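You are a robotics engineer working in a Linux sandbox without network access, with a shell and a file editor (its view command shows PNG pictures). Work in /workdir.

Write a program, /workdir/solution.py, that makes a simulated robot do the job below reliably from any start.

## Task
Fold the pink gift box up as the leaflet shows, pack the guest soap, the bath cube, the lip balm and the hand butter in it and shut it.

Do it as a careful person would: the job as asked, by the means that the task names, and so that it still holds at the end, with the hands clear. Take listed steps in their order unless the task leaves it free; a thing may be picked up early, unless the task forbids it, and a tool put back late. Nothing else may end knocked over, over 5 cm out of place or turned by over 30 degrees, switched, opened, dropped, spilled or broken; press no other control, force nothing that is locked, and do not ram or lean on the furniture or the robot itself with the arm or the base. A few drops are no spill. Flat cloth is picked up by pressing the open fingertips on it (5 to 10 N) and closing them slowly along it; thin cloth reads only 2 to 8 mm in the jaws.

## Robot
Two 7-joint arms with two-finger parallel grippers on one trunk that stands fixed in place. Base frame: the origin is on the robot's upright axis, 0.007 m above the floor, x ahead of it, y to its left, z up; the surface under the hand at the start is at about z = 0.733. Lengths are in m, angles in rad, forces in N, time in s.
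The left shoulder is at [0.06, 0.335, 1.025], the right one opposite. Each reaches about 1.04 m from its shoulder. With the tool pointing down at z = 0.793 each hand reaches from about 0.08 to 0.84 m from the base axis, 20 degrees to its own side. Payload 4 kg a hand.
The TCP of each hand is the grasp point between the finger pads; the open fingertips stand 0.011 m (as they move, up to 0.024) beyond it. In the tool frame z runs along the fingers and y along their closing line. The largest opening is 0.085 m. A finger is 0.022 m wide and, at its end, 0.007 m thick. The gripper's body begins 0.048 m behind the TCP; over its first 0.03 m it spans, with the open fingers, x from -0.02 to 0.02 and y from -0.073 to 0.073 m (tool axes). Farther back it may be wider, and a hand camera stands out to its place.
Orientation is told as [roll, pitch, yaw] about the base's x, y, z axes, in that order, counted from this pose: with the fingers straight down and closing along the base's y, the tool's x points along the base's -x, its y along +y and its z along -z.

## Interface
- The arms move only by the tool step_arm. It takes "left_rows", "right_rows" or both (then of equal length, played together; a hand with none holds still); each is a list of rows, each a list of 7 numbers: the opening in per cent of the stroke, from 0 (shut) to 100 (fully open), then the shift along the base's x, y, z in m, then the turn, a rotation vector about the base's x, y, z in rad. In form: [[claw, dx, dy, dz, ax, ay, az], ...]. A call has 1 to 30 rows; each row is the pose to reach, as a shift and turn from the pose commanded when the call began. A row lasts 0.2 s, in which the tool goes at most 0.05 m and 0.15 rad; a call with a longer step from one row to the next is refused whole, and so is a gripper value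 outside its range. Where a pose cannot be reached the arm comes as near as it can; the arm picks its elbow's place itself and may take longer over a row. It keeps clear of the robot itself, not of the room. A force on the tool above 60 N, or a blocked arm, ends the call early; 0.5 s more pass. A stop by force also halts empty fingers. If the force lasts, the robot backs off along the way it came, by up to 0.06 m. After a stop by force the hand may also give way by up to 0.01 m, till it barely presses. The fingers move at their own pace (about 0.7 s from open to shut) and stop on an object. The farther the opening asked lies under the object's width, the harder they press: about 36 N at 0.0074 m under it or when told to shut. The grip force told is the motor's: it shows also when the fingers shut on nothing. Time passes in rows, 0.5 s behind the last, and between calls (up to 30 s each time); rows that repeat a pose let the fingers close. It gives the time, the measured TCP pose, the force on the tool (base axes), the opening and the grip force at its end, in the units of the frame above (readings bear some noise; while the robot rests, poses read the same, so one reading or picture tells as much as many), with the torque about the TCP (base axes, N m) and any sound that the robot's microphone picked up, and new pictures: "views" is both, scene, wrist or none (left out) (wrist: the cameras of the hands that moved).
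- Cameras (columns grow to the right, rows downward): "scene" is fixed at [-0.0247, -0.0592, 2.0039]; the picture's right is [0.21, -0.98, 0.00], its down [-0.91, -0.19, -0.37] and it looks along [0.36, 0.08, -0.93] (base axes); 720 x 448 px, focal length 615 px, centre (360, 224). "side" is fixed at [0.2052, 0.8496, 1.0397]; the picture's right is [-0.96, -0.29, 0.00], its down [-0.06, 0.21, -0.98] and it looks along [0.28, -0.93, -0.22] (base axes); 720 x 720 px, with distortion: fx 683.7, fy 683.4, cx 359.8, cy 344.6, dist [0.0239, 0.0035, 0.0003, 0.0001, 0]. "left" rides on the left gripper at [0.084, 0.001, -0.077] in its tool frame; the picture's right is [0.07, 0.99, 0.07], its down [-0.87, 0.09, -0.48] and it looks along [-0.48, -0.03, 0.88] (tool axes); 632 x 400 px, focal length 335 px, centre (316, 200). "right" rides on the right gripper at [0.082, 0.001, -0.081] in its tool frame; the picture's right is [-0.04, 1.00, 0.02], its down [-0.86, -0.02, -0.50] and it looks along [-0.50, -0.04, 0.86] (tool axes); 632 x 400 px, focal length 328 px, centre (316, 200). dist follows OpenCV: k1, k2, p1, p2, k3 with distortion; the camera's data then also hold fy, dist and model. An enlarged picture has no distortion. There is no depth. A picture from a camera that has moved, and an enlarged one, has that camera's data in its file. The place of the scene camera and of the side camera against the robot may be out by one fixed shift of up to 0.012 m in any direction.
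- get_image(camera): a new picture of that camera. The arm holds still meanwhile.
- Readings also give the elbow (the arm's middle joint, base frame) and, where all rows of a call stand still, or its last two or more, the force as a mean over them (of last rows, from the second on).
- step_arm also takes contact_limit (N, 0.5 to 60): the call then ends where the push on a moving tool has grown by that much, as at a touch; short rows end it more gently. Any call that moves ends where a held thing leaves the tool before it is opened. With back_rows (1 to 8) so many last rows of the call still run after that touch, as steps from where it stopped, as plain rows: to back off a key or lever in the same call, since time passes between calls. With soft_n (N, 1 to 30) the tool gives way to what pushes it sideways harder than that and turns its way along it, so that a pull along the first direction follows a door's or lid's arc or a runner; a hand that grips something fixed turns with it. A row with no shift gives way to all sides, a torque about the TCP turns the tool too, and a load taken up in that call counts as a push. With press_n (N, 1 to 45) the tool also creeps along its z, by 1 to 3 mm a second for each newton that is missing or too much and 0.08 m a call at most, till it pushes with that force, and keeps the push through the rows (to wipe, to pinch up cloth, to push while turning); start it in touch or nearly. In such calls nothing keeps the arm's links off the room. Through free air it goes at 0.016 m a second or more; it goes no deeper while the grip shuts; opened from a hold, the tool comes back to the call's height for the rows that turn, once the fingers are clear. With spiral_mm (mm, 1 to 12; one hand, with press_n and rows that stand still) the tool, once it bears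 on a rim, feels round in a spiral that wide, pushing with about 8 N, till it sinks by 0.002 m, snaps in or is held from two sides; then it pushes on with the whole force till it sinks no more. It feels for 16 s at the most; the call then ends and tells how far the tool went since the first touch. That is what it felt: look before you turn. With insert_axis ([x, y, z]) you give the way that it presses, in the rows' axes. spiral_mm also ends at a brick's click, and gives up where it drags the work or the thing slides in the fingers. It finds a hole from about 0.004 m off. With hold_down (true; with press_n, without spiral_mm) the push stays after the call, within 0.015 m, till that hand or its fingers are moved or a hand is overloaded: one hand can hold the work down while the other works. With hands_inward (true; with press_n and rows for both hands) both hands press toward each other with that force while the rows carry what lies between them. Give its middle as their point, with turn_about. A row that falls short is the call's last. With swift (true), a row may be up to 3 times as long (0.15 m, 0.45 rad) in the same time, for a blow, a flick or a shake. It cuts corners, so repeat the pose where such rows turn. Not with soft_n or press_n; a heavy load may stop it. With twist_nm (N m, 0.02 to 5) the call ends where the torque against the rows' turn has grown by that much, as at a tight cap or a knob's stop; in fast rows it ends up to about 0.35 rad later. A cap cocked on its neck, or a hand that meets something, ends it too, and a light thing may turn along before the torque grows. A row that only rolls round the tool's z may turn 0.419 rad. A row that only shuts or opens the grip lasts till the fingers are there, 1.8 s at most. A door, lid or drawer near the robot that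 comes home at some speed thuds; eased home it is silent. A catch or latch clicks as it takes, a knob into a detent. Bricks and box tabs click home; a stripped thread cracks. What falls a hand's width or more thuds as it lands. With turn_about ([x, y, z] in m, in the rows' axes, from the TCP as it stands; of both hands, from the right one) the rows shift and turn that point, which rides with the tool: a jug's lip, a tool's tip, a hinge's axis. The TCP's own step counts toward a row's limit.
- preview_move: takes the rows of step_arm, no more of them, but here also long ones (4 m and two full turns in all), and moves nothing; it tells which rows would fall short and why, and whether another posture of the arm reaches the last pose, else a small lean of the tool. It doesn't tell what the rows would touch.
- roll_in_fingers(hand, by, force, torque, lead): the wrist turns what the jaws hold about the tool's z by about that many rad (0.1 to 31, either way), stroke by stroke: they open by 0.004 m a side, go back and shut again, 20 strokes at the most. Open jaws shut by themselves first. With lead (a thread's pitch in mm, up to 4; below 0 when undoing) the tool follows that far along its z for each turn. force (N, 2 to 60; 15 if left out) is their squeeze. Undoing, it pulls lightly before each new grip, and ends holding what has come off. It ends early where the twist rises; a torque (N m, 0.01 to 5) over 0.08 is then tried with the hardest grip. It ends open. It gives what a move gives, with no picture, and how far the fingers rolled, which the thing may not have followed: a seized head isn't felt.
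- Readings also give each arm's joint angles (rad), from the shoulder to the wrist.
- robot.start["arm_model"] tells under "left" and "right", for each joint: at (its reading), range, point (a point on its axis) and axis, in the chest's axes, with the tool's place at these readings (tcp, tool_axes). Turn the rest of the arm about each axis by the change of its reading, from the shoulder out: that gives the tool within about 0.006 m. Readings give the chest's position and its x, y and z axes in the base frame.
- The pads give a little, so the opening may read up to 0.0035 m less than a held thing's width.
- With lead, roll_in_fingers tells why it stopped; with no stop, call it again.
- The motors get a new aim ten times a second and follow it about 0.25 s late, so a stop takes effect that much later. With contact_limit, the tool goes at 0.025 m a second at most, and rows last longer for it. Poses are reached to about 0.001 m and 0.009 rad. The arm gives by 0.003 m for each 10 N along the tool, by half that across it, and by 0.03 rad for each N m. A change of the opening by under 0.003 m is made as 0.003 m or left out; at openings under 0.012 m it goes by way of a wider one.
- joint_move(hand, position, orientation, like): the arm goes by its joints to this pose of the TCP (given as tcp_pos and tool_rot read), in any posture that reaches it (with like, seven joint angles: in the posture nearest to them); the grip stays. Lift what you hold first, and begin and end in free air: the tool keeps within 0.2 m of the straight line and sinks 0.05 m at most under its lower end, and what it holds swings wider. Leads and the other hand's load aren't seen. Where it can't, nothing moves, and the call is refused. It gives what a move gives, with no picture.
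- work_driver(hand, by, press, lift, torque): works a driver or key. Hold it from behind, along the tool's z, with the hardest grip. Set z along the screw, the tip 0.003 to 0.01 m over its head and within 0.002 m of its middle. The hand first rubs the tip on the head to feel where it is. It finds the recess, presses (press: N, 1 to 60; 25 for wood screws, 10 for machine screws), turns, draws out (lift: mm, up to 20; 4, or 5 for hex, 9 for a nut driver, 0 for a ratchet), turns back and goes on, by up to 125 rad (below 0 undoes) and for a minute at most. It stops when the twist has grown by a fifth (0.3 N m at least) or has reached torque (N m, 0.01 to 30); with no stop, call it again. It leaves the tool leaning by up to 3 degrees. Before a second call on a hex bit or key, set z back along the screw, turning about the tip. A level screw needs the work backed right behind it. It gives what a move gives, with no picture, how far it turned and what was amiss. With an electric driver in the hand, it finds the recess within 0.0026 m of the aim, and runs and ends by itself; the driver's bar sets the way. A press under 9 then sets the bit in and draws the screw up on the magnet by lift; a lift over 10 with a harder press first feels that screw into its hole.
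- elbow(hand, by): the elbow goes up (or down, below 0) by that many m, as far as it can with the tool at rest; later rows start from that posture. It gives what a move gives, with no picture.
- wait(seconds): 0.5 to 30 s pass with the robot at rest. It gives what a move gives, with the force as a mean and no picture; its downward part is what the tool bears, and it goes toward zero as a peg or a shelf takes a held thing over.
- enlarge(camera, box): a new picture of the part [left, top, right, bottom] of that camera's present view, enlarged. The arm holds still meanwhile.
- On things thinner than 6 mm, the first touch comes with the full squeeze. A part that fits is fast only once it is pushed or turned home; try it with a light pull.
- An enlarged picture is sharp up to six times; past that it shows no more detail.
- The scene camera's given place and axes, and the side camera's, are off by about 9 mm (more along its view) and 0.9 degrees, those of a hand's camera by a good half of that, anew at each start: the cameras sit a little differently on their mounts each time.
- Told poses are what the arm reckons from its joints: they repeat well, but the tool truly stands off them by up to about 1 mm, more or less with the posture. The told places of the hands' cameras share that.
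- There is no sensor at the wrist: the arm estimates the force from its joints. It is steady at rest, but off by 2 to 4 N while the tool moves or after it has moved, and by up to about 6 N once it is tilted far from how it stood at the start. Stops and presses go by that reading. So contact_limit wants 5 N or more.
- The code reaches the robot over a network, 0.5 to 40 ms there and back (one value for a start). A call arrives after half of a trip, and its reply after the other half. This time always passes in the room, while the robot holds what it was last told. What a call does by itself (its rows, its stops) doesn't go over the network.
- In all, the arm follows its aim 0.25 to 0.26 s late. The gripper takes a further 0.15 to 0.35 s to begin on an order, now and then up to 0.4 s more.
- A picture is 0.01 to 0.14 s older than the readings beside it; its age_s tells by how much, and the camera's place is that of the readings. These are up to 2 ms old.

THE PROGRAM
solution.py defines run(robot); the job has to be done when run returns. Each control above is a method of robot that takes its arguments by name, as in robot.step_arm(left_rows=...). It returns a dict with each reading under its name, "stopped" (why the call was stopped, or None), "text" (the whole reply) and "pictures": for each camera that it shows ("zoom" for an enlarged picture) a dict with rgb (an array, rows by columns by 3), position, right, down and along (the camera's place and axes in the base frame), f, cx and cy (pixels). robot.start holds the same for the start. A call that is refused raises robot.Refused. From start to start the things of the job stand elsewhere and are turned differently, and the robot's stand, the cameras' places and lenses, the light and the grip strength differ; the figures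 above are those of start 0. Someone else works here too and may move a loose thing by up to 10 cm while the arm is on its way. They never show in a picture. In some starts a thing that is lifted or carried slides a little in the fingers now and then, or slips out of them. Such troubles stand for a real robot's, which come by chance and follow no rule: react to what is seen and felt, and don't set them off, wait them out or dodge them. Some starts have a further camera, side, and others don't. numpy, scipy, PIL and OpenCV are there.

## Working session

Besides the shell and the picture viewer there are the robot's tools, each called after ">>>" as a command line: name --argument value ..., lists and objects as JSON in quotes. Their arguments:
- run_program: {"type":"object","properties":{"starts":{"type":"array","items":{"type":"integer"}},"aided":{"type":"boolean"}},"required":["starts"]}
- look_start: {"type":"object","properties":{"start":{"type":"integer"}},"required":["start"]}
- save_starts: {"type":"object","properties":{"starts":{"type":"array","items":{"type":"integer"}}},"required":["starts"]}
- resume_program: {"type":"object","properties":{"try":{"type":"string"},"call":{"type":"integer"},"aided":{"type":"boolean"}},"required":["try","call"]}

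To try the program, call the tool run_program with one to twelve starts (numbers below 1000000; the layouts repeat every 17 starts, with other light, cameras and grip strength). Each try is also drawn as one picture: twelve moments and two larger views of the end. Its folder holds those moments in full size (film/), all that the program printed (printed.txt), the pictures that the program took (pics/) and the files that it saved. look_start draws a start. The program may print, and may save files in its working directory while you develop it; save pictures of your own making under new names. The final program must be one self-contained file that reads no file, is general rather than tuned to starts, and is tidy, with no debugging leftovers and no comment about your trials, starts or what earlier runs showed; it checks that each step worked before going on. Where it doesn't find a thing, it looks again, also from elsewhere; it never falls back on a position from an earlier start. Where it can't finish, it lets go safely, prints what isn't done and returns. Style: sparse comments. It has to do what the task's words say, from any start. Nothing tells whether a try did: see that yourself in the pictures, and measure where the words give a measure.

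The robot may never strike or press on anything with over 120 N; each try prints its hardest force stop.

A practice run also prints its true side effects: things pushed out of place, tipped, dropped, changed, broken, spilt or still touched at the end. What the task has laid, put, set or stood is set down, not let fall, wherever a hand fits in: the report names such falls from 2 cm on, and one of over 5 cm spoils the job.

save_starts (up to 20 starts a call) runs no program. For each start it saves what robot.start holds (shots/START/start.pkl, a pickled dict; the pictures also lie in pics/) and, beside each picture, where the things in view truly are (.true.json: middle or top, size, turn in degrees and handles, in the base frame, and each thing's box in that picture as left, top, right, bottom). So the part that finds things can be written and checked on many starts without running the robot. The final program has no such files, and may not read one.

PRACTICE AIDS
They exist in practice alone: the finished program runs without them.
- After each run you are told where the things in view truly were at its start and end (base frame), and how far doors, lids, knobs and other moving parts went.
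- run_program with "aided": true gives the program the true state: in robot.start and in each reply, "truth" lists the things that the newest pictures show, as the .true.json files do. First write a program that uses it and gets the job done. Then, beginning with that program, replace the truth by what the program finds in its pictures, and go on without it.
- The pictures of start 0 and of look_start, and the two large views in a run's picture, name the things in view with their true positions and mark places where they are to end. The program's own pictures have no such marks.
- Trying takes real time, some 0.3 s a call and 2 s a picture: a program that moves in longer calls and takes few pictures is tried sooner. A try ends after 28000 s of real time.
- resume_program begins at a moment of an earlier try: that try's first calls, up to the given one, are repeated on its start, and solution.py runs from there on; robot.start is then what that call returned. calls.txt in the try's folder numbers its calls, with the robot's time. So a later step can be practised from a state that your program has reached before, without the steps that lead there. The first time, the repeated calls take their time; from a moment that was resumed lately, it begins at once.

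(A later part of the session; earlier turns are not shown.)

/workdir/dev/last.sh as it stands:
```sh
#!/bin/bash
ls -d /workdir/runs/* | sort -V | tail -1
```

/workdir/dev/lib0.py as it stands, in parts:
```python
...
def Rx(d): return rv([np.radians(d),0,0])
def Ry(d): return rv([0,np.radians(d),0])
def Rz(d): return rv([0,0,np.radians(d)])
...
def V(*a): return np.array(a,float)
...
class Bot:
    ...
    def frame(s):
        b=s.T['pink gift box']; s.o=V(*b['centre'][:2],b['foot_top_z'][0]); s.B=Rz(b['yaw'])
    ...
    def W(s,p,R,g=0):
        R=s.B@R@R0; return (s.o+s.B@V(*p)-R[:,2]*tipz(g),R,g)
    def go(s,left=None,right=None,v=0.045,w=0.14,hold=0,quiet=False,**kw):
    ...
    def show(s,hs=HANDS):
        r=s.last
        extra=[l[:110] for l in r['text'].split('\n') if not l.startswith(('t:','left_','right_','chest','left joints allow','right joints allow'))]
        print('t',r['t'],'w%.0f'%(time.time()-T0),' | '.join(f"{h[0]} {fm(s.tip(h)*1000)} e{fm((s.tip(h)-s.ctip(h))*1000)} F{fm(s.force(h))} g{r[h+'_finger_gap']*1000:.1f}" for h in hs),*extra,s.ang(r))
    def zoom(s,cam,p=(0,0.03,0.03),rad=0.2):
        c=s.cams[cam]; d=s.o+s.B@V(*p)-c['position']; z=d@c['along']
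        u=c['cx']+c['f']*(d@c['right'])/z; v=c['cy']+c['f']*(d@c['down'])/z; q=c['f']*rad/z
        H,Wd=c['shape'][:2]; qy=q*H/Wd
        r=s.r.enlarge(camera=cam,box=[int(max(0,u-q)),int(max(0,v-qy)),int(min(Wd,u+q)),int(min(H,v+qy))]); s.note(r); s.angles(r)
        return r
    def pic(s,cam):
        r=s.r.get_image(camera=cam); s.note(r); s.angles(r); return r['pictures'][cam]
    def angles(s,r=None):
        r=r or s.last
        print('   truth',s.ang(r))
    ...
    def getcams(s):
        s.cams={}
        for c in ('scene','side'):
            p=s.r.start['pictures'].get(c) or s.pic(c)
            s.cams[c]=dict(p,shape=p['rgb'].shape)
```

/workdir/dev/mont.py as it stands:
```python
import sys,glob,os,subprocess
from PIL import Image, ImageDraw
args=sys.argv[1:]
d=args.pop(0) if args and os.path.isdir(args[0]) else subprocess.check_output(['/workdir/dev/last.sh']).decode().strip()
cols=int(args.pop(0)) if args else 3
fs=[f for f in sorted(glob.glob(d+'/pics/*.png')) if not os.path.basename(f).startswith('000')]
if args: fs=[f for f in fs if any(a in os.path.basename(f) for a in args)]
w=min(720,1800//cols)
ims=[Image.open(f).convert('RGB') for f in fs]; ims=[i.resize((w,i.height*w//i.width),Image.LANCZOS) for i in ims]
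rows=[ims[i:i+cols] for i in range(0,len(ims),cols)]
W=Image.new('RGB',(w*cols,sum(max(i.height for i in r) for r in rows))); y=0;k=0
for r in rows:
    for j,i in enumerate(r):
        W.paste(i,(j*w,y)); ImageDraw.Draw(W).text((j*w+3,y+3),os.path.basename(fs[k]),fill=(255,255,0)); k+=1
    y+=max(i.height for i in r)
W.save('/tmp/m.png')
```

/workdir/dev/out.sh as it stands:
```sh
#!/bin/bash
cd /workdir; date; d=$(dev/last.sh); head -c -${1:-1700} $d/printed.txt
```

>>> run_program --starts '[1]' --aided true

```text
start 1: the program ran to its end; ended at 45 s after 29 calls; force stops 0; side effects: gift box is still touched; gift box front is still touched; picture: runs/011_start1/film.png
truly, at the start (base frame, m): pink gift box middle [0.464, 0.179, 0.736], turned -106.0 degrees; guest soap middle [0.473, -0.147, 0.749], turned -16.0 degrees; pink gift box inside top [0.467, 0.178, 0.738], turned -106.0 degrees; bath cube middle [0.357, -0.168, 0.75], turned -116.0 degrees; lip balm middle [0.384, -0.109, 0.748], turned -110.0 degrees; hand butter middle [0.447, -0.203, 0.75], turned -110.0 degrees; pink gift box left outer wall middle [0.496, 0.294, 0.736], turned to -0.0 degrees (shut 90.0, open 0.0); pink gift box back wall middle [0.544, 0.156, 0.736], turned to -0.0 degrees (shut 90.0, open 0.0); pink gift box left back ear middle [0.573, 0.263, 0.736], turned to 0.0 degrees (shut 90.0, open 0.0); pink gift box left wall top middle [0.505, 0.325, 0.736], turned to 0.0 degrees (shut 90.0, open 0.0); pink gift box front wall middle [0.384, 0.201, 0.736], turned to 0.0 degrees (shut 90.0, open 0.0); pink gift box left front ear middle [0.416, 0.308, 0.736], turned to -0.0 degrees (shut 90.0, open 0.0); pink gift box left inner wall middle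 [0.514, 0.356, 0.736], turned to 0.0 degrees (shut 90.0, open 0.0); pink gift box left lid wing middle [0.65, 0.23, 0.736], turned to 0.0 degrees (shut 90.0, open 0.0); pink gift box lid middle [0.622, 0.134, 0.736], turned to -0.0 degrees (shut 90.0, open 0.0); pink gift box right outer wall middle [0.431, 0.063, 0.736], turned to -0.0 degrees (shut 90.0, open 0.0)
truly, at the end (base frame, m): pink gift box middle [0.473, 0.176, 0.736], turned -106.0 degrees; guest soap middle [0.473, -0.147, 0.749], turned -16.0 degrees; pink gift box inside top [0.477, 0.175, 0.738], turned -106.0 degrees; bath cube middle [0.357, -0.168, 0.75], turned -116.0 degrees; lip balm middle [0.384, -0.109, 0.748], turned -110.0 degrees; hand butter middle [0.447, -0.203, 0.75], turned -110.0 degrees; pink gift box back wall middle [0.553, 0.153, 0.736], turned to 0.0 degrees (shut 90.0, open 0.0); pink gift box front wall middle [0.394, 0.199, 0.742], turned to 11.5 degrees (shut 90.0, open 0.0); pink gift box right front ear middle [0.364, 0.092, 0.742], turned to 0.0 degrees (shut 90.0, open 0.0); pink gift box right back ear middle [0.521, 0.047, 0.736], turned to 0.1 degrees (shut 90.0, open 0.0); pink gift box right outer wall middle [0.44, 0.061, 0.737], turned to 0.8 degrees (shut 90.0, open 0.0); pink gift box lid middle [0.631, 0.131, 0.736], turned to -0.0 degrees (shut 90.0, open 0.0); pink gift box right wall top middle [0.431, 0.03, 0.737], turned to -0.0 degrees (shut 90.0, open 0.0); pink gift box left back ear middle [0.582, 0.261, 0.736], turned to 0.1 degrees (shut 90.0, open 0.0); pink gift box right lid wing middle [0.604, 0.034, 0.736], turned to 0.0 degrees (shut 90.0, open 0.0); pink gift box left outer wall middle [0.506, 0.292, 0.737], turned to 0.8 degrees (shut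 90.0, open 0.0)
truly, parts that move: pink gift box left outer wall turns from 90 (shut) to 0 (open) degrees: -0 at the start, -0 to 1 on the way, 0.8 at the end; pink gift box back wall turns from 90 (shut) to 0 (open) degrees: -0 at the start, -0 to 5 on the way, 0 at the end; pink gift box left back ear turns from 90 (shut) to 0 (open) degrees: 0 at the start, 0 to 0.1 on the way, 0.1 at the end; pink gift box left wall top turns from 90 (shut) to 0 (open) degrees: 0 at the start, 0 to 0 on the way, 0 at the end; pink gift box front wall turns from 90 (shut) to 0 (open) degrees: 0 at the start, 0 to 42.9 on the way, 11.5 at the end; pink gift box left front ear turns from 90 (shut) to 0 (open) degrees: -0 at the start, -0 to -0 on the way, -0 at the end; pink gift box left inner wall turns from 90 (shut) to 0 (open) degrees: 0 at the start, 0 to 0 on the way, 0 at the end; pink gift box left lid wing turns from 90 (shut) to 0 (open) degrees: 0 at the start, 0 to 0 on the way, 0 at the end
F[3.7 -12.8 -0.4] g31.5 =[0.4 9.5 5.0]-105.0/4 bw=3.8 fw=8.2 low=0.7 row=0.7
t 14.6 w26 r [40.0 -83.0 28.0] e[-0.0 -11.8 -1.4] F[1.6 -11.7 -0.7] g31.5 =[0.4 9.5 6.0]-105.0/4 bw=4.5 fw=9.3 low=0.9 row=0.9
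t 15.5 w28 r [39.8 -82.4 32.1] e[-0.2 -12.8 -1.3] F[1.7 -13.9 -0.9] g31.5 =[0.4 9.5 6.0]-106.0/5 bw=5.0 fw=11.3 low=1.0 row=1.0
t 16.6 w30 r [38.8 -76.4 41.0] e[-1.2 -10.8 0.1] F[0.7 -11.8 1.7] g31.5 =[0.1 10.4 3.0]-106.0/2 bw=1.7 fw=29.3 low=0.9 row=0.9
t 17.7 w33 r [38.9 -70.2 48.8] e[-1.1 -9.1 1.7] F[2.4 -11.6 4.4] g31.2 =[0.1 10.4 1.0]-106.0/0 fw=42.9 low=0.9 row=0.9
   truth =[0.1 10.4 1.0]-106.0/0 fw=42.9 low=0.9 row=0.9
t 20.1 w37 r [39.8 -111.4 20.6] e[-0.2 -0.4 -0.1] F[0.1 0.2 1.5] g30.0 =[0.4 9.5 1.0]-106.0/0 fw=16.8 low=0.9 row=0.9
t 21.2 w39 r [40.2 -87.5 16.4] e[0.2 -0.2 -0.2] F[0.8 0.2 0.1] g30.0 =[0.4 9.5 1.0]-106.0/0 fw=16.8 low=0.9 row=0.9
t 23.1 w43 l [38.3 53.1 4.8] e[-1.7 8.1 15.8] F[-3.7 5.8 26.2] g0.0 | r [40.8 -68.3 48.9] e[0.8 -2.2 -0.2] F[0.7 -3.4 0.3] g30.4 =[0.1 10.4 6.0]-106.0/5 bw=4.9 fw=37.3 low=0.9 row=0.9
t 24.8 w46 r [40.7 -85.6 24.5] e[0.7 -0.0 0.1] F[-1.3 1.3 0.5] g30.0 =[0.4 9.5 1.0]-106.0/0 fw=18.4 low=0.9 row=0.9
t 26.5 w49 l [38.3 52.8 4.3] e[-1.7 7.8 15.3] F[-3.6 5.1 25.7] g0.0 | r [40.5 -52.1 54.9] e[0.5 -0.9 -0.2] F[0.6 0.2 0.4] g30.0 =[0.4 9.5 1.0]-106.0/0 fw=18.4 low=0.8 row=0.8
t 28.2 w52 r [40.6 -86.5 23.9] e[0.6 -1.0 -0.5] F[2.0 1.4 0.4] g30.0 =[0.4 9.5 1.0]-106.0/0 fw=11.3 low=0.8 row=0.8
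t 29.9 w55 l [38.4 52.7 4.3] e[-1.6 7.7 15.3] F[-3.7 5.0 25.8] g0.0 | r [40.7 -35.4 55.9] e[0.7 -0.1 0.3] F[1.1 0.6 -2.0] g30.0 =[0.4 9.5 1.0]-106.0/0 fw=12.9 low=0.8 row=0.8
t 31.6 w58 r [40.2 -85.7 24.5] e[0.2 -0.2 0.1] F[0.5 0.2 1.0] g30.0 =[0.4 9.5 1.0]-106.0/0 fw=11.1 low=0.8 row=0.8
t 33.3 w61 l [38.4 52.6 4.3] e[-1.6 7.6 15.3] F[-3.7 4.9 25.8] g0.0 | r [40.9 -20.3 50.0] e[0.9 -0.2 -0.7] F[0.4 0.0 -0.1] g30.0 =[0.4 9.5 1.0]-106.0/0 fw=13.0 low=0.8 row=0.8
   truth =[0.4 9.5 1.0]-106.0/0 fw=13.0 low=0.8 row=0.8
t 35.1 w65 r [41.0 -86.3 24.3] e[1.0 -0.8 -0.1] F[0.5 0.7 1.6] g30.0 =[0.4 9.5 1.0]-106.0/0 fw=11.4 low=0.8 row=0.8
t 37.9 w69 l [38.5 52.5 4.2] e[-1.5 7.5 15.2] F[-3.8 4.8 25.8] g0.0 | r [40.2 -10.5 43.9] e[0.2 -0.2 0.2] F[1.1 0.8 0.7] g30.0 =[0.4 9.5 1.0]-106.0/0 fw=12.9 low=0.8 row=0.8
t 39.6 w72 r [40.2 -85.9 24.4] e[0.2 -0.4 0.0] F[2.6 -0.1 0.8] g30.0 =[0.4 9.5 1.0]-106.0/0 fw=11.2 low=0.8 row=0.8
   truth =[0.4 9.5 1.0]-106.0/0 fw=11.5 low=0.8 row=0.8
   truth =[0.4 9.5 1.0]-106.0/0 fw=11.5 low=0.8 row=0.8
```

```bash
cd /workdir; dev/out.sh; python3 dev/mont.py 3 zoom
```

```text
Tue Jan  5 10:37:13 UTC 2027
t 7.5 w9 l [39.0 45.5 4.4] e[-1.0 0.5 15.4] F[-5.0 -7.2 28.4] g0.0 | r [40.1 -103.6 3.3] e[0.1 -0.3 0.2] F[0.6 0.8 0.5] g30.0 =[1.0 0.3 1.0]-106.0/0
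   truth =[0.7 8.5 1.0]-106.0/0
t 9.2 w14 l [38.4 51.4 4.4] e[-1.6 6.4 15.4] F[-4.6 3.3 26.0] g0.0 | r [39.8 -86.5 3.4] e[-0.2 -10.1 0.3] F[0.3 -11.1 2.9] g31.5 =[0.7 8.5 1.0]-106.0/0
t 10.4 w16 r [40.0 -86.3 7.4] e[-0.0 -10.3 -1.8] F[-0.7 -11.6 -1.6] g31.5 =[0.7 8.5 1.0]-106.0/0 fw=3.5
t 11.5 w19 r [40.4 -85.4 13.5] e[0.4 -10.3 -1.7] F[1.6 -11.9 -1.3] g31.5 =[0.7 8.5 3.0]-105.0/2 bw=1.6 fw=5.3
t 12.6 w21 r [40.0 -84.4 18.7] e[-0.0 -10.5 -2.0] F[0.3 -10.6 -0.2] g31.5 =[0.7 8.5 4.0]-105.0/3 bw=2.8 fw=6.8
t 13.7 w24 r [40.2 -83.6 24.0] e[0.2 -10.9 -1.1] F[3.7 -12.8 -0.4] g31.5 =[0.4 9.5 5.0]-105.0/4 bw=3.8 fw=8.2 low=0.7 row=0.7
t 14.6 w26 r [40.0 -83.0 28.0] e[-0.0 -11.8 -1.4] F[1.6 -11.7 -0.7] g31.5 =[0.4 9.5 6.0]-105.0/4 bw=4.5 fw=9.3 low=0.9 row=0.9
t 15.5 w28 r [39.8 -82.4 32.1] e[-0.2 -12.8 -1.3] F[1.7 -13.9 -0.9] g31.5 =[0.4 9.5 6.0]-106.0/5 bw=5.0 fw=11.3 low=1.0 row=1.0
t 16.6 w30 r [38.8 -76.4 41.0] e[-1.2 -10.8 0.1] F[0.7 -11.8 1.7] g31.5 =[0.1 10.4 3.0]-106.0/2 bw=1.7 fw=29.3 low=0.9 row=0.9
t 17.7 w33 r [38.9 -70.2 48.8] e[-1.1 -9.1 1.7] F[2.4 -11.6 4.4] g31.2 =[0.1 10.4 1.0]-106.0/0 fw=42.9 low=0.9 row=0.9
   truth =[0.1 10.4 1.0]-106.0/0 fw=42.9 low=0.9 row=0.9
t 20.1 w37 r [39.8 -111.4 20.6] e[-0.2 -0.4 -0.1] F[0.1 0.2 1.5] g30.0 =[0.4 9.5 1.0]-106.0/0 fw=16.8 low=0.9 row=0.9
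t 21.2 w39 r [40.2 -87.5 16.4] e[0.2 -0.2 -0.2]
```

View /tmp/m.png

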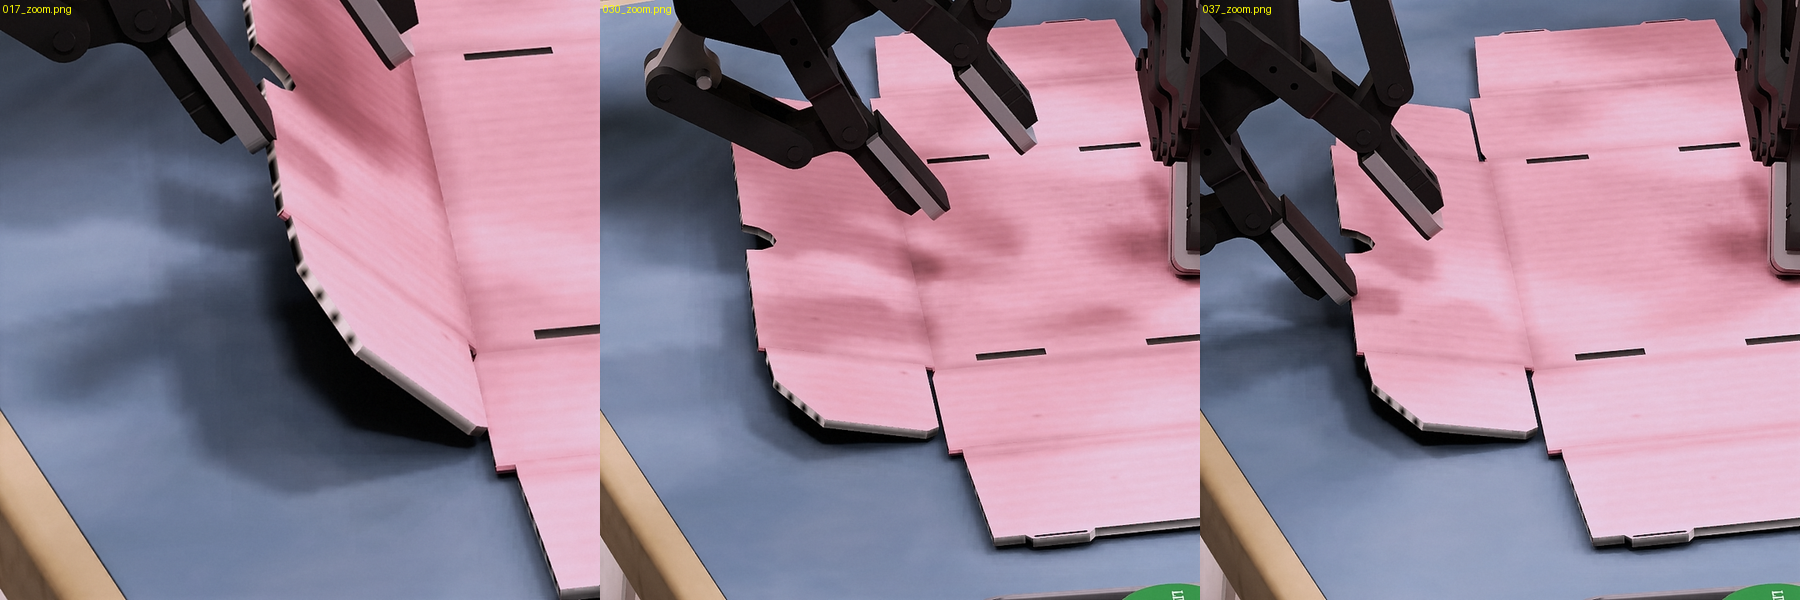

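```bash
cd /workdir; cat > dev/e1.py <<'EOF'
def run(robot):
    b=Bot(robot); b.frame(); b.getcams(); W=b.W
    Rh=Rx(-15)@Ry(-35)@Rz(90); X=.04
    def pad(y,z,al,g=35):
        R=Rx(al)@Rz(0)
        return W(V(X,y,z)+R@V(0,.0426*g/100,0),R,g)
    b.go(right=pad(-.12,.1,12),left=W((-.1,0.04,.2),Rh),quiet=True)
    b.go(left=W((X,0.015,.014),Rh),right=pad(-.118,.004,10),quiet=True)
    r=b.go(left=W((X,0.015,-.008),Rh),right=pad(-.118,.0005,10),v=.005,hold=1)
    b.go(right=pad(-.094,.0005,10),v=.005,quiet=True); b.pic('right'); b.show()
    way=[]
    for a in (5,10,15,20,25,30,40,50):
        t=np.radians(a); u=V(-np.cos(t),np.sin(t)); n=V(np.sin(t),np.cos(t))
        p=V(-.054,.0005)+u*(.056-.016)+n*min(.005,a*.0004)
        p[1]+=.006*np.sin(t)
        way.append(pad(*p,10+max(0,a-10)*.5))
    b.go(right=way,v=.01)
    if b.T['front wall']['now']<10: return
    b.frame()
    def arc(a,L=.044,al=35):
        e=V(0,-.054,.0015)+Rx(-a)@V(0,-L,-.0015)
        return pad(e[1],e[2],min(al,max(-5,100-a)) if a<100 else 10)
    b.go(right=[arc(35,.060),arc(20,.064),arc(8,.06)],v=.01); b.frame()
    b.go(right=[arc(8)],v=.01)
    lo=8
    for top in (60,80,100,115,130,145):
        b.go(right=[arc(x) for x in np.linspace(lo,top,6)],v=.015,hold=2,quiet=True);b.show()
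        if top==130: b.zoom('side',(.05,-.05,.03),.1)
        lo=top*.6-20
        b.go(right=[arc(x) for x in np.linspace(top-10,lo,6)],v=.03)
    b.last=robot.wait(seconds=5); b.angles()
    b.last=robot.wait(seconds=10); b.angles()
    b.zoom('side',(.05,-.05,.03),.1)
EOF
cat dev/lib0.py dev/e1.py > solution.py
```

```text
(no output)
```

>>> run_program --starts '[1]' --aided true

```text
start 1: the program ran to its end; ended at 12 s after 6 calls; force stops 0; side effects: gift box is still touched; picture: runs/012_start1/film.png
truly, at the start (base frame, m): pink gift box middle [0.464, 0.179, 0.736], turned -106.0 degrees; guest soap middle [0.473, -0.147, 0.749], turned -16.0 degrees; pink gift box inside top [0.467, 0.178, 0.738], turned -106.0 degrees; bath cube middle [0.357, -0.168, 0.75], turned -116.0 degrees; lip balm middle [0.384, -0.109, 0.748], turned -110.0 degrees; hand butter middle [0.447, -0.203, 0.75], turned -110.0 degrees; pink gift box left outer wall middle [0.496, 0.294, 0.736], turned to -0.0 degrees (shut 90.0, open 0.0); pink gift box back wall middle [0.544, 0.156, 0.736], turned to -0.0 degrees (shut 90.0, open 0.0); pink gift box left back ear middle [0.573, 0.263, 0.736], turned to 0.0 degrees (shut 90.0, open 0.0); pink gift box left wall top middle [0.505, 0.325, 0.736], turned to 0.0 degrees (shut 90.0, open 0.0); pink gift box front wall middle [0.384, 0.201, 0.736], turned to 0.0 degrees (shut 90.0, open 0.0); pink gift box left front ear middle [0.416, 0.308, 0.736], turned to -0.0 degrees (shut 90.0, open 0.0); pink gift box left inner wall middle [0.514, 0.356, 0.736], turned to 0.0 degrees (shut 90.0, open 0.0); pink gift box left lid wing middle [0.65, 0.23, 0.736], turned to 0.0 degrees (shut 90.0, open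 0.0); pink gift box lid middle [0.622, 0.134, 0.736], turned to -0.0 degrees (shut 90.0, open 0.0); pink gift box right outer wall middle [0.431, 0.063, 0.736], turned to -0.0 degrees (shut 90.0, open 0.0)
truly, at the end (base frame, m): pink gift box middle [0.473, 0.176, 0.736], turned -106.0 degrees; guest soap middle [0.473, -0.147, 0.749], turned -16.0 degrees; pink gift box inside top [0.477, 0.175, 0.738], turned -106.0 degrees; bath cube middle [0.357, -0.168, 0.75], turned -116.0 degrees; lip balm middle [0.384, -0.109, 0.748], turned -110.0 degrees; hand butter middle [0.447, -0.203, 0.75], turned -110.0 degrees; pink gift box front wall middle [0.393, 0.198, 0.74], turned to 7.9 degrees (shut 90.0, open 0.0); pink gift box back wall middle [0.553, 0.154, 0.736], turned to 0.0 degrees (shut 90.0, open 0.0); pink gift box right front ear middle [0.365, 0.091, 0.74], turned to 0.0 degrees (shut 90.0, open 0.0); pink gift box right outer wall middle [0.44, 0.061, 0.736], turned to 0.1 degrees (shut 90.0, open 0.0); pink gift box right back ear middle [0.521, 0.047, 0.736], turned to 0.1 degrees (shut 90.0, open 0.0); pink gift box right wall top middle [0.432, 0.03, 0.736], turned to 0.0 degrees (shut 90.0, open 0.0); pink gift box left outer wall middle [0.505, 0.292, 0.736], turned to 0.1 degrees (shut 90.0, open 0.0); pink gift box lid middle [0.631, 0.132, 0.736], turned to -0.0 degrees (shut 90.0, open 0.0); pink gift box left back ear middle [0.581, 0.261, 0.736], turned to 0.1 degrees (shut 90.0, open 0.0); pink gift box right inner wall middle [0.423, -0.001, 0.736], turned to 0.0 degrees (shut 90.0, open 0.0)
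truly, parts that move: pink gift box left outer wall turns from 90 (shut) to 0 (open) degrees: -0 at the start, -0 to 0.1 on the way, 0.1 at the end; pink gift box back wall turns from 90 (shut) to 0 (open) degrees: -0 at the start, -0 to -0 on the way, 0 at the end; pink gift box left back ear turns from 90 (shut) to 0 (open) degrees: 0 at the start, 0 to 0.1 on the way, 0.1 at the end; pink gift box left wall top turns from 90 (shut) to 0 (open) degrees: 0 at the start, 0 to 0 on the way, 0 at the end; pink gift box front wall turns from 90 (shut) to 0 (open) degrees: 0 at the start, 0 to 7.9 on the way, 7.9 at the end; pink gift box left front ear turns from 90 (shut) to 0 (open) degrees: -0 at the start, -0 to -0 on the way, 0 at the end; pink gift box left inner wall turns from 90 (shut) to 0 (open) degrees: 0 at the start, 0 to 0 on the way, 0 at the end; pink gift box left lid wing turns from 90 (shut) to 0 (open) degrees: 0 at the start, 0 to 0 on the way, 0 at the end
t 7.7 w10 l [39.8 15.3 5.2] e[-0.2 0.3 13.2] F[-3.7 -5.0 26.1] g0.0 | r [40.6 -103.9 3.3] e[0.6 -0.6 0.2] F[0.5 0.5 -0.4] g30.0 =[0.0 0.0 1.0]-106.0/0
   truth =[-0.0 7.3 1.0]-106.0/0
t 9.2 w15 l [39.2 21.4 5.1] e[-0.8 6.4 13.1] F[-3.2 2.7 23.4] g0.0 | r [39.3 -87.6 3.4] e[-0.7 -8.3 0.3] F[0.2 -8.5 2.3] g31.2 =[-0.0 7.3 1.0]-106.0/0
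t 11.5 w20 r [40.3 -63.4 46.4] e[0.3 -0.4 -0.0] F[0.9 1.0 1.5] g30.0 =[0.4 9.5 1.0]-106.0/0 fw=7.9
```

```bash
cd /workdir; dev/out.sh; python3 dev/mont.py 3 zoom
```

```text
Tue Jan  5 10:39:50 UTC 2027Traceback (most recent call last):
    fh = fp.fileno()
         ^^^^^^^^^
AttributeError: '_idat' object has no attribute 'fileno'

During handling of the above exception, another exception occurred:

Traceback (most recent call last):
  File "/workdir/dev/mont.py", line 16, in <module>
    W.save('/tmp/m.png')
    ~~~~~~^^^^^^^^^^^^^^
ValueError: cannot write empty image
```

View /tmp/m.png

```bash
cd /workdir; sed -i 's/^w=min(720/if not fs: Image.new("RGB",(8,8)).save("\/tmp\/m.png"); sys.exit()\nw=min(720/' dev/mont.py; cat > dev/e1.py <<'EOF'
def run(robot):
    b=Bot(robot); b.o=V(0,0,0); b.B=np.eye(3); b.getcams(); b.pic('right'); b.frame(); W=b.W
    X=.04
    def pad(y,z,al,g=35):
        R=Rx(al)@Rz(0)
        return W(V(X,y,z)+R@V(0,.0426*g/100,0),R,g)
    def arc(a,L=.044,al=35):
        e=V(0,-.054,.0015)+Rx(-a)@V(0,-L,-.0015)
        return pad(e[1],e[2],al if a<90 else 45)
    b.go(right=[pad(-.125,.03,25),pad(-.12,.003,25)],v=.02)
    b.go(right=[pad(-.107,.003,25),arc(12,.048),arc(25)],v=.005)
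    lo=25
    for top in (45,60,80,100,115,130,145):
        b.go(right=[arc(x) for x in np.linspace(lo,top,6)],v=.015,hold=2,quiet=True);b.show()
        if top==130: b.zoom('side',(.05,-.05,.03),.1)
        lo=max(10,top*.7-25)
        b.go(right=[arc(x) for x in np.linspace(top-10,lo,6)],v=.03)
    b.last=robot.wait(seconds=5); b.angles()
    b.last=robot.wait(seconds=10); b.angles()
    b.zoom('side',(.05,-.05,.03),.1)
EOF
cat dev/lib0.py dev/e1.py > solution.py
```

```text
(no output)
```

>>> resume_program --try "012_start1" --call 6 --aided true

```text
start 1: the program ran to its end; ended at 59 s after 23 calls; force stops 0; side effects: gift box is still touched; gift box front is still touched; picture: runs/013_start1/film.png
truly, at the start (base frame, m): pink gift box middle [0.464, 0.179, 0.736], turned -106.0 degrees; guest soap middle [0.473, -0.147, 0.749], turned -16.0 degrees; pink gift box inside top [0.467, 0.178, 0.738], turned -106.0 degrees; bath cube middle [0.357, -0.168, 0.75], turned -116.0 degrees; lip balm middle [0.384, -0.109, 0.748], turned -110.0 degrees; hand butter middle [0.447, -0.203, 0.75], turned -110.0 degrees; pink gift box left outer wall middle [0.496, 0.294, 0.736], turned to -0.0 degrees (shut 90.0, open 0.0); pink gift box back wall middle [0.544, 0.156, 0.736], turned to -0.0 degrees (shut 90.0, open 0.0); pink gift box left back ear middle [0.573, 0.263, 0.736], turned to 0.0 degrees (shut 90.0, open 0.0); pink gift box left wall top middle [0.505, 0.325, 0.736], turned to 0.0 degrees (shut 90.0, open 0.0); pink gift box front wall middle [0.384, 0.201, 0.736], turned to 0.0 degrees (shut 90.0, open 0.0); pink gift box left front ear middle [0.416, 0.308, 0.736], turned to -0.0 degrees (shut 90.0, open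 0.0); pink gift box left inner wall middle [0.514, 0.356, 0.736], turned to 0.0 degrees (shut 90.0, open 0.0); pink gift box left lid wing middle [0.65, 0.23, 0.736], turned to 0.0 degrees (shut 90.0, open 0.0); pink gift box lid middle [0.622, 0.134, 0.736], turned to -0.0 degrees (shut 90.0, open 0.0); pink gift box right outer wall middle [0.431, 0.063, 0.736], turned to -0.0 degrees (shut 90.0, open 0.0)
truly, at the end (base frame, m): pink gift box middle [0.473, 0.176, 0.736], turned -106.0 degrees; guest soap middle [0.473, -0.147, 0.749], turned -16.0 degrees; pink gift box inside top [0.476, 0.175, 0.738], turned -106.0 degrees; bath cube middle [0.357, -0.168, 0.75], turned -116.0 degrees; lip balm middle [0.384, -0.109, 0.748], turned -110.0 degrees; hand butter middle [0.447, -0.203, 0.75], turned -110.0 degrees; pink gift box front wall middle [0.413, 0.193, 0.764], turned to 74.7 degrees (shut 90.0, open 0.0); pink gift box back wall middle [0.553, 0.154, 0.736], turned to 0.0 degrees (shut 90.0, open 0.0); pink gift box right front ear middle [0.383, 0.086, 0.763], turned to -1.0 degrees (shut 90.0, open 0.0); pink gift box right outer wall middle [0.44, 0.061, 0.736], turned to 0.0 degrees (shut 90.0, open 0.0); pink gift box right back ear middle [0.521, 0.047, 0.736], turned to 0.1 degrees (shut 90.0, open 0.0); pink gift box right wall top middle [0.431, 0.029, 0.736], turned to 0.0 degrees (shut 90.0, open 0.0); pink gift box left outer wall middle [0.505, 0.292, 0.736], turned to 0.0 degrees (shut 90.0, open 0.0); pink gift box lid middle [0.631, 0.132, 0.736], turned to -0.0 degrees (shut 90.0, open 0.0); pink gift box left back ear middle [0.581, 0.261, 0.736], turned to 0.1 degrees (shut 90.0, open 0.0); pink gift box left front ear middle [0.443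, 0.3, 0.763], turned to -1.0 degrees (shut 90.0, open 0.0)
truly, parts that move: pink gift box left outer wall turns from 90 (shut) to 0 (open) degrees: -0 at the start, -0 to 0.1 on the way, 0 at the end; pink gift box back wall turns from 90 (shut) to 0 (open) degrees: -0 at the start, -0 to -0 on the way, 0 at the end; pink gift box left back ear turns from 90 (shut) to 0 (open) degrees: 0 at the start, 0 to 0.1 on the way, 0.1 at the end; pink gift box left wall top turns from 90 (shut) to 0 (open) degrees: 0 at the start, 0 to 0 on the way, 0 at the end; pink gift box front wall turns from 90 (shut) to 0 (open) degrees: 0 at the start, 0 to 138.6 on the way, 74.7 at the end; pink gift box left front ear turns from 90 (shut) to 0 (open) degrees: -0 at the start, -7.3 to -0 on the way, -1 at the end; pink gift box left inner wall turns from 90 (shut) to 0 (open) degrees: 0 at the start, 0 to 0 on the way, 0 at the end; pink gift box left lid wing turns from 90 (shut) to 0 (open) degrees: 0 at the start, 0 to 0 on the way, 0 at the end
   truth =[473.0 176.0 736.0]-106.0/0 fw=7.9
   truth =[473.0 176.0 736.0]-106.0/0 fw=7.9
   truth =[473.0 176.0 736.0]-106.0/0 fw=7.9
t 12.9 w24 r [39.6 -106.5 9.7] e[-0.4 -0.0 0.4] F[0.3 -0.0 1.3] g30.0 =[0.0 0.0 1.0]-106.0/0 fw=7.9
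t 15.0 w27 r [39.5 -86.8 26.7] e[-0.5 -4.5 -0.6] F[0.3 -6.2 -2.0] g30.8 =[0.0 0.0 1.0]-106.0/0 fw=26.5
t 17.1 w31 l [38.7 13.2 5.3] e[0.0 0.0 0.0] F[-3.1 4.6 22.5] g0.0 | r [39.4 -76.5 40.2] e[-0.6 -2.6 0.1] F[-0.2 -4.5 -0.7] g30.8 =[0.0 0.0 1.0]-106.0/0 fw=43.8
t 18.8 w35 r [39.9 -85.2 16.5] e[-0.1 0.2 0.3] F[-0.3 -0.9 0.1] g30.0 =[0.0 0.0 1.0]-106.0/0 fw=21.7
t 20.9 w39 l [38.7 13.2 5.3] e[0.0 0.0 0.0] F[-3.1 4.5 22.6] g0.0 | r [39.9 -66.9 46.4] e[-0.1 -1.8 -1.0] F[2.2 -4.9 -3.2] g30.4 =[0.0 0.0 1.0]-106.0/0 fw=55.8
t 22.6 w43 r [40.2 -84.7 21.5] e[0.2 -0.4 0.0] F[-0.4 0.5 -0.8] g30.0 =[0.0 0.0 1.0]-106.0/0 fw=26.0
t 24.8 w48 l [38.8 13.1 5.3] e[0.1 -0.1 0.0] F[-3.0 4.6 22.6] g0.0 | r [39.7 -53.3 52.7] e[-0.3 -2.4 -0.4] F[1.2 -2.6 -1.5] g30.4 =[0.0 0.0 1.0]-106.0/0 fw=74.4
t 26.5 w51 r [40.3 -80.2 31.7] e[0.3 0.1 0.3] F[-0.4 0.5 -0.3] g30.0 =[0.0 0.0 1.0]-106.0/0 fw=36.3
t 28.8 w56 l [38.8 13.1 5.3] e[0.1 -0.1 0.0] F[-2.9 4.8 22.6] g0.0 | r [39.1 -39.3 56.2] e[-0.9 -2.0 0.6] F[0.4 -3.8 1.6] g30.4 =[0.0 0.0 1.0]-106.0/0 fw=94.9
t 30.7 w60 r [40.2 -74.1 40.0] e[0.2 -0.1 -0.1] F[0.4 1.3 1.0] g30.0 =[0.0 0.0 1.0]-106.0/0 fw=46.7
t 33.0 w65 l [38.8 13.1 5.3] e[0.1 -0.1 0.0] F[-3.0 4.4 22.6] g0.0 | r [39.2 -28.0 54.0] e[-0.8 -1.8 1.4] F[0.4 -2.4 1.9] g30.4 =[0.0 0.0 1.0]-106.0/0 fw=110.1
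t 34.9 w70 r [40.0 -68.0 45.0] e[0.0 -0.1 -0.4] F[0.3 0.6 -1.2] g30.0 =[0.0 0.0 1.0]-106.0/0 fw=55.0
t 37.2 w75 l [38.8 13.0 5.3] e[0.2 -0.2 0.0] F[-3.0 4.3 22.6] g0.0 | r [39.4 -17.1 48.1] e[-0.6 -0.8 1.4] F[2.0 -2.5 2.1] g30.0 =[0.0 0.0 1.0]-106.0/0 fw=126.7
   truth =[0.0 0.0 1.0]-106.0/0 fw=126.7
t 39.2 w80 r [40.7 -61.1 49.7] e[0.7 -0.0 0.1] F[0.1 0.9 1.5] g30.0 =[0.0 0.0 1.0]-106.0/0 fw=64.5
t 41.5 w85 l [38.8 13.0 5.3] e[0.2 -0.2 0.0] F[-3.0 4.4 22.4] g0.0 | r [39.3 -11.4 41.5] e[-0.7 -3.1 3.0] F[1.9 -5.0 6.6] g30.4 =[0.0 0.0 1.0]-106.0/0 fw=138.6 lfe=-7.3 rfe=-7.3
t 43.4 w90 r [39.4 -53.6 52.5] e[-0.6 -0.1 0.0] F[0.3 -0.4 0.2] g30.0 =[0.0 0.0 1.0]-106.0/0 fw=74.8 lfe=-1.0 rfe=-1.0
   truth =[0.0 0.0 1.0]-106.0/0 fw=74.7 lfe=-1.0 rfe=-1.0
   truth =[0.0 0.0 1.0]-106.0/0 fw=74.7 lfe=-1.0 rfe=-1.0
   truth =[0.0 0.0 1.0]-106.0/0 fw=74.7 lfe=-1.0 rfe=-1.0
```

```bash
cd /workdir; dev/out.sh; python3 dev/mont.py 3 zoom
```

```text
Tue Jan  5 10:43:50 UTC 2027
   truth =[473.0 176.0 736.0]-106.0/0 fw=7.9
   truth =[473.0 176.0 736.0]-106.0/0 fw=7.9
   truth =[473.0 176.0 736.0]-106.0/0 fw=7.9
t 12.9 w24 r [39.6 -106.5 9.7] e[-0.4 -0.0 0.4] F[0.3 -0.0 1.3] g30.0 =[0.0 0.0 1.0]-106.0/0 fw=7.9
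t 15.0 w27 r [39.5 -86.8 26.7] e[-0.5 -4.5 -0.6] F[0.3 -6.2 -2.0] g30.8 =[0.0 0.0 1.0]-106.0/0 fw=26.5
t 17.1 w31 l [38.7 13.2 5.3] e[0.0 0.0 0.0] F[-3.1 4.6 22.5] g0.0 | r [39.4 -76.5 40.2] e[-0.6 -2.6 0.1] F[-0.2 -4.5 -0.7] g30.8 =[0.0 0.0 1.0]-106.0/0 fw=43.8
t 18.8 w35 r [39.9 -85.2 16.5] e[-0.1 0.2 0.3] F[-0.3 -0.9 0.1] g30.0 =[0.0 0.0 1.0]-106.0/0 fw=21.7
t 20.9 w39 l [38.7 13.2 5.3] e[0.0 0.0 0.0] F[-3.1 4.5 22.6] g0.0 | r [39.9 -66.9 46.4] e[-0.1 -1.8 -1.0] F[2.2 -
```

View /tmp/m.png

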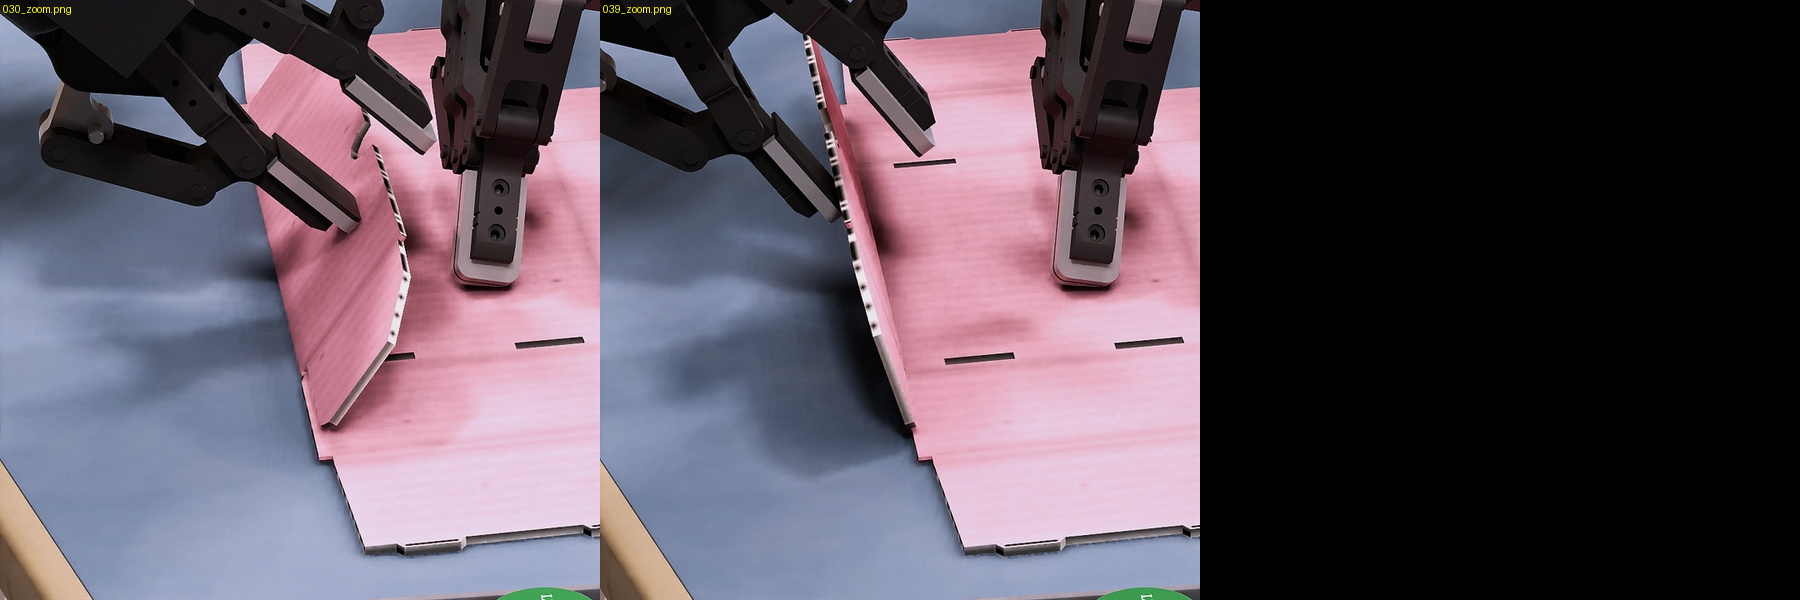

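```bash
cd /workdir; cat > dev/e1.py <<'EOF'
def run(robot):
    b=Bot(robot); b.o=V(0,0,0); b.B=np.eye(3); b.getcams(); b.pic('right'); b.frame(); W=b.W
    X=.04
    def pad(y,z,al,g=0):
        R=Rx(al)@Rz(0)
        return W(V(X,y,z)+R@V(0,-.006,0),R,g)
    def arc(a,L=.042):
        e=V(0,-.054,.0015)+Rx(-a)@V(0,-L,-.0015)
        return pad(e[1],e[2],np.interp(a,[10,30,60,130,170],[20,35,45,45,35]))
    b.go(right=[pad(-.125,.03,15),pad(-.12,.004,15)],v=.02,hold=3)
    b.go(right=[pad(-.109,.004,15),arc(12,.051),arc(25,.046)],v=.005)
    lo=25
    for top,wt in ((128,0),(128,0),(128,15),(145,0),(160,0),(172,0),(185,0),(195,3)):
        b.go(right=[arc(x) for x in np.linspace(lo,top,8)],v=.02,quiet=True);b.show()
        if wt: b.last=robot.wait(seconds=wt); b.show()
        if top>150: b.zoom('side',(.05,-.03,.02),.1)
        lo=45
        b.go(right=[arc(x) for x in np.linspace(top-10,lo,7)],v=.03)
    b.zoom('side',(.05,-.05,.03),.1)
EOF
cat dev/lib0.py dev/e1.py > solution.py
```

```text
(no output)
```

>>> resume_program --try "012_start1" --call 6 --aided true

```text
start 1: the program ran to its end; ended at 68 s after 28 calls; force stops 0; side effects: gift box is still touched; picture: runs/014_start1/film.png
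truly, at the start (base frame, m): pink gift box middle [0.464, 0.179, 0.736], turned -106.0 degrees; guest soap middle [0.473, -0.147, 0.749], turned -16.0 degrees; pink gift box inside top [0.467, 0.178, 0.738], turned -106.0 degrees; bath cube middle [0.357, -0.168, 0.75], turned -116.0 degrees; lip balm middle [0.384, -0.109, 0.748], turned -110.0 degrees; hand butter middle [0.447, -0.203, 0.75], turned -110.0 degrees; pink gift box left outer wall middle [0.496, 0.294, 0.736], turned to -0.0 degrees (shut 90.0, open 0.0); pink gift box back wall middle [0.544, 0.156, 0.736], turned to -0.0 degrees (shut 90.0, open 0.0); pink gift box left back ear middle [0.573, 0.263, 0.736], turned to 0.0 degrees (shut 90.0, open 0.0); pink gift box left wall top middle [0.505, 0.325, 0.736], turned to 0.0 degrees (shut 90.0, open 0.0); pink gift box front wall middle [0.384, 0.201, 0.736], turned to 0.0 degrees (shut 90.0, open 0.0); pink gift box left front ear middle [0.416, 0.308, 0.736], turned to -0.0 degrees (shut 90.0, open 0.0); pink gift box left inner wall middle [0.514, 0.356, 0.736], turned to 0.0 degrees (shut 90.0, open 0.0); pink gift box left lid wing middle [0.65, 0.23, 0.736], turned to 0.0 degrees (shut 90.0, open 0.0); pink gift box lid middle [0.622, 0.134, 0.736], turned to -0.0 degrees (shut 90.0, open 0.0); pink gift box right outer wall middle [0.431, 0.063, 0.736], turned to -0.0 degrees (shut 90.0, open 0.0)
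truly, at the end (base frame, m): pink gift box middle [0.475, 0.176, 0.736], turned -106.0 degrees; guest soap middle [0.473, -0.147, 0.749], turned -16.0 degrees; pink gift box inside top [0.479, 0.175, 0.738], turned -106.0 degrees; bath cube middle [0.357, -0.168, 0.75], turned -116.0 degrees; lip balm middle [0.384, -0.109, 0.748], turned -110.0 degrees; hand butter middle [0.447, -0.203, 0.75], turned -110.0 degrees; pink gift box front wall middle [0.425, 0.191, 0.765], turned to 94.5 degrees (shut 90.0, open 0.0); pink gift box back wall middle [0.555, 0.153, 0.736], turned to 0.0 degrees (shut 90.0, open 0.0); pink gift box right front ear middle [0.381, 0.095, 0.765], turned to -43.3 degrees (shut 90.0, open 0.0); pink gift box right outer wall middle [0.442, 0.061, 0.736], turned to 0.0 degrees (shut 90.0, open 0.0); pink gift box right back ear middle [0.523, 0.047, 0.736], turned to 0.1 degrees (shut 90.0, open 0.0); pink gift box right wall top middle [0.433, 0.03, 0.736], turned to 0.0 degrees (shut 90.0, open 0.0); pink gift box left outer wall middle [0.509, 0.291, 0.736], turned to 0.0 degrees (shut 90.0, open 0.0); pink gift box left front ear middle [0.439, 0.296, 0.765], turned to -43.3 degrees (shut 90.0, open 0.0); pink gift box lid middle [0.633, 0.13, 0.736], turned to -0.0 degrees (shut 90.0, open 0.0); pink gift box left back ear middle [0.585, 0.26, 0.736], turned to 0.1 degrees (shut 90.0, open 0.0)
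truly, parts that move: pink gift box left outer wall turns from 90 (shut) to 0 (open) degrees: -0 at the start, -0 to 0.1 on the way, 0 at the end; pink gift box back wall turns from 90 (shut) to 0 (open) degrees: -0 at the start, -0 to -0 on the way, 0 at the end; pink gift box left back ear turns from 90 (shut) to 0 (open) degrees: 0 at the start, 0 to 0.1 on the way, 0.1 at the end; pink gift box left wall top turns from 90 (shut) to 0 (open) degrees: 0 at the start, 0 to 0 on the way, 0 at the end; pink gift box front wall turns from 90 (shut) to 0 (open) degrees: 0 at the start, 0 to 161.7 on the way, 94.5 at the end; pink gift box left front ear turns from 90 (shut) to 0 (open) degrees: -0 at the start, -78.9 to -0 on the way, -43.3 at the end; pink gift box left inner wall turns from 90 (shut) to 0 (open) degrees: 0 at the start, 0 to 0 on the way, 0 at the end; pink gift box left lid wing turns from 90 (shut) to 0 (open) degrees: 0 at the start, 0 to 0 on the way, 0 at the end
-0.2 -0.4 0.4] F[0.5 1.0 0.5] g0.0 =[-0.6 1.9 1.0]-106.0/0 fw=61.9
t 26.5 w39 l [38.7 14.3 5.2] e[-0.0 1.2 -0.0] F[-2.6 6.3 22.2] g0.0 | r [39.0 -34.2 33.0] e[-1.0 -0.6 1.7] F[1.0 -2.3 4.1] g0.0 =[-0.6 1.9 1.0]-106.0/0 fw=121.4
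t 42.0 w66 l [38.8 14.1 5.2] e[0.1 1.0 -0.0] F[-2.6 6.1 22.2] g0.0 | r [39.1 -33.9 32.8] e[-0.9 -0.4 1.6] F[0.6 -1.9 3.9] g0.0 =[-0.6 1.9 1.0]-106.0/0 fw=122.1
t 44.1 w70 r [39.9 -89.8 27.0] e[-0.1 -0.5 0.8] F[-0.1 0.2 0.1] g0.0 =[-0.6 1.9 1.0]-106.0/0 fw=72.1
t 46.2 w74 l [38.5 14.1 5.0] e[-0.1 0.9 -0.2] F[-2.7 6.1 22.1] g0.0 | r [39.3 -27.0 26.2] e[-0.7 -2.1 3.4] F[1.1 -4.2 6.0] g0.0 =[-0.6 1.9 1.0]-106.0/0 fw=136.5 lfe=-3.5 rfe=-3.5
t 48.2 w78 r [40.0 -89.1 26.6] e[0.0 0.3 0.3] F[0.7 0.6 0.6] g0.0 =[-0.6 1.9 1.0]-106.0/0 fw=74.8 lfe=-1.1 rfe=-1.1
t 50.3 w83 l [38.6 14.1 5.0] e[-0.0 0.9 -0.2] F[-2.7 6.4 21.7] g0.0 | r [39.6 -24.8 22.8] e[-0.4 -5.0 9.2] F[5.9 -9.0 18.7] g0.0 =[-0.6 1.9 1.0]-106.0/0 fw=143.0 lfe=-15.7 rfe=-15.7
   truth =[-0.6 1.9 1.0]-106.0/0 fw=143.0 lfe=-15.9 rfe=-15.9
t 52.3 w88 r [40.3 -89.6 26.0] e[0.3 -0.3 -0.3] F[-0.8 1.1 0.6] g0.0 =[-0.6 1.9 1.0]-106.0/0 fw=78.0 lfe=-4.5 rfe=-4.5
t 54.4 w93 l [38.6 14.0 5.0] e[-0.0 0.8 -0.2] F[-2.9 6.2 21.7] g0.0 | r [39.3 -23.5 20.4] e[-0.7 -5.9 15.0] F[11.2 -12.2 28.6] g0.0 =[-0.6 1.9 1.0]-106.0/0 fw=148.0 lfe=-28.3 rfe=-28.3
   truth =[-0.6 1.9 1.0]-106.0/0 fw=148.1 lfe=-28.6 rfe=-28.6
t 56.3 w98 r [39.6 -89.8 26.5] e[-0.4 -0.5 0.2] F[-0.2 1.6 0.0] g0.0 =[-0.6 1.9 1.0]-106.0/0 fw=81.3 lfe=-14.2 rfe=-14.2
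t 58.4 w103 l [38.7 14.0 5.0] e[-0.0 0.8 -0.2] F[-3.2 6.4 21.1] g0.0 | r [39.1 -20.2 13.8] e[-0.9 -3.3 17.9] F[11.0 -10.1 31.7] g0.0 =[-0.6 1.9 1.0]-106.0/0 fw=160.9 lfe=-76.1 rfe=-76.1
   truth =[-0.6 1.9 1.0]-106.0/0 fw=160.9 lfe=-76.2 rfe=-76.2
t 60.4 w108 r [39.8 -89.9 26.1] e[-0.2 -0.6 -0.2] F[0.6 0.1 1.0] g0.0 =[-0.6 1.9 1.0]-106.0/0 fw=85.8 lfe=-36.4 rfe=-36.4
t 62.5 w112 l [38.6 13.9 5.0] e[-0.1 0.7 -0.2] F[-3.0 6.3 21.3] g0.0 | r [39.3 -20.6 13.2] e[-0.7 -2.6 24.6] F[14.5 -11.8 41.8] g0.0 =[-0.6 1.9 1.0]-106.0/0 fw=161.7 lfe=-78.9 rfe=-78.9
t 66.0 w121 l [38.6 14.0 5.0] e[-0.1 0.8 -0.2] F[-3.1 6.3 21.3] g0.0 | r [39.2 -20.5 13.1] e[-0.8 -2.5 24.5] F[14.7 -11.9 42.0] g0.0 =[-0.6 1.9 1.0]-106.0/0 fw=161.7 lfe=-78.9 rfe=-78.9
   truth =[-0.6 1.9 1.0]-106.0/0 fw=161.7 lfe=-78.9 rfe=-78.9
t 67.9 w126 r [40.0 -89.3 26.4] e[0.0 0.1 0.1] F[-0.1 2.1 0.0] g0.0 =[-0.6 1.9 1.0]-106.0/0 fw=94.5 lfe=-43.3 rfe=-43.3
   truth =[-0.6 1.9 1.0]-106.0/0 fw=94.5 lfe=-43.3 rfe=-43.3
```

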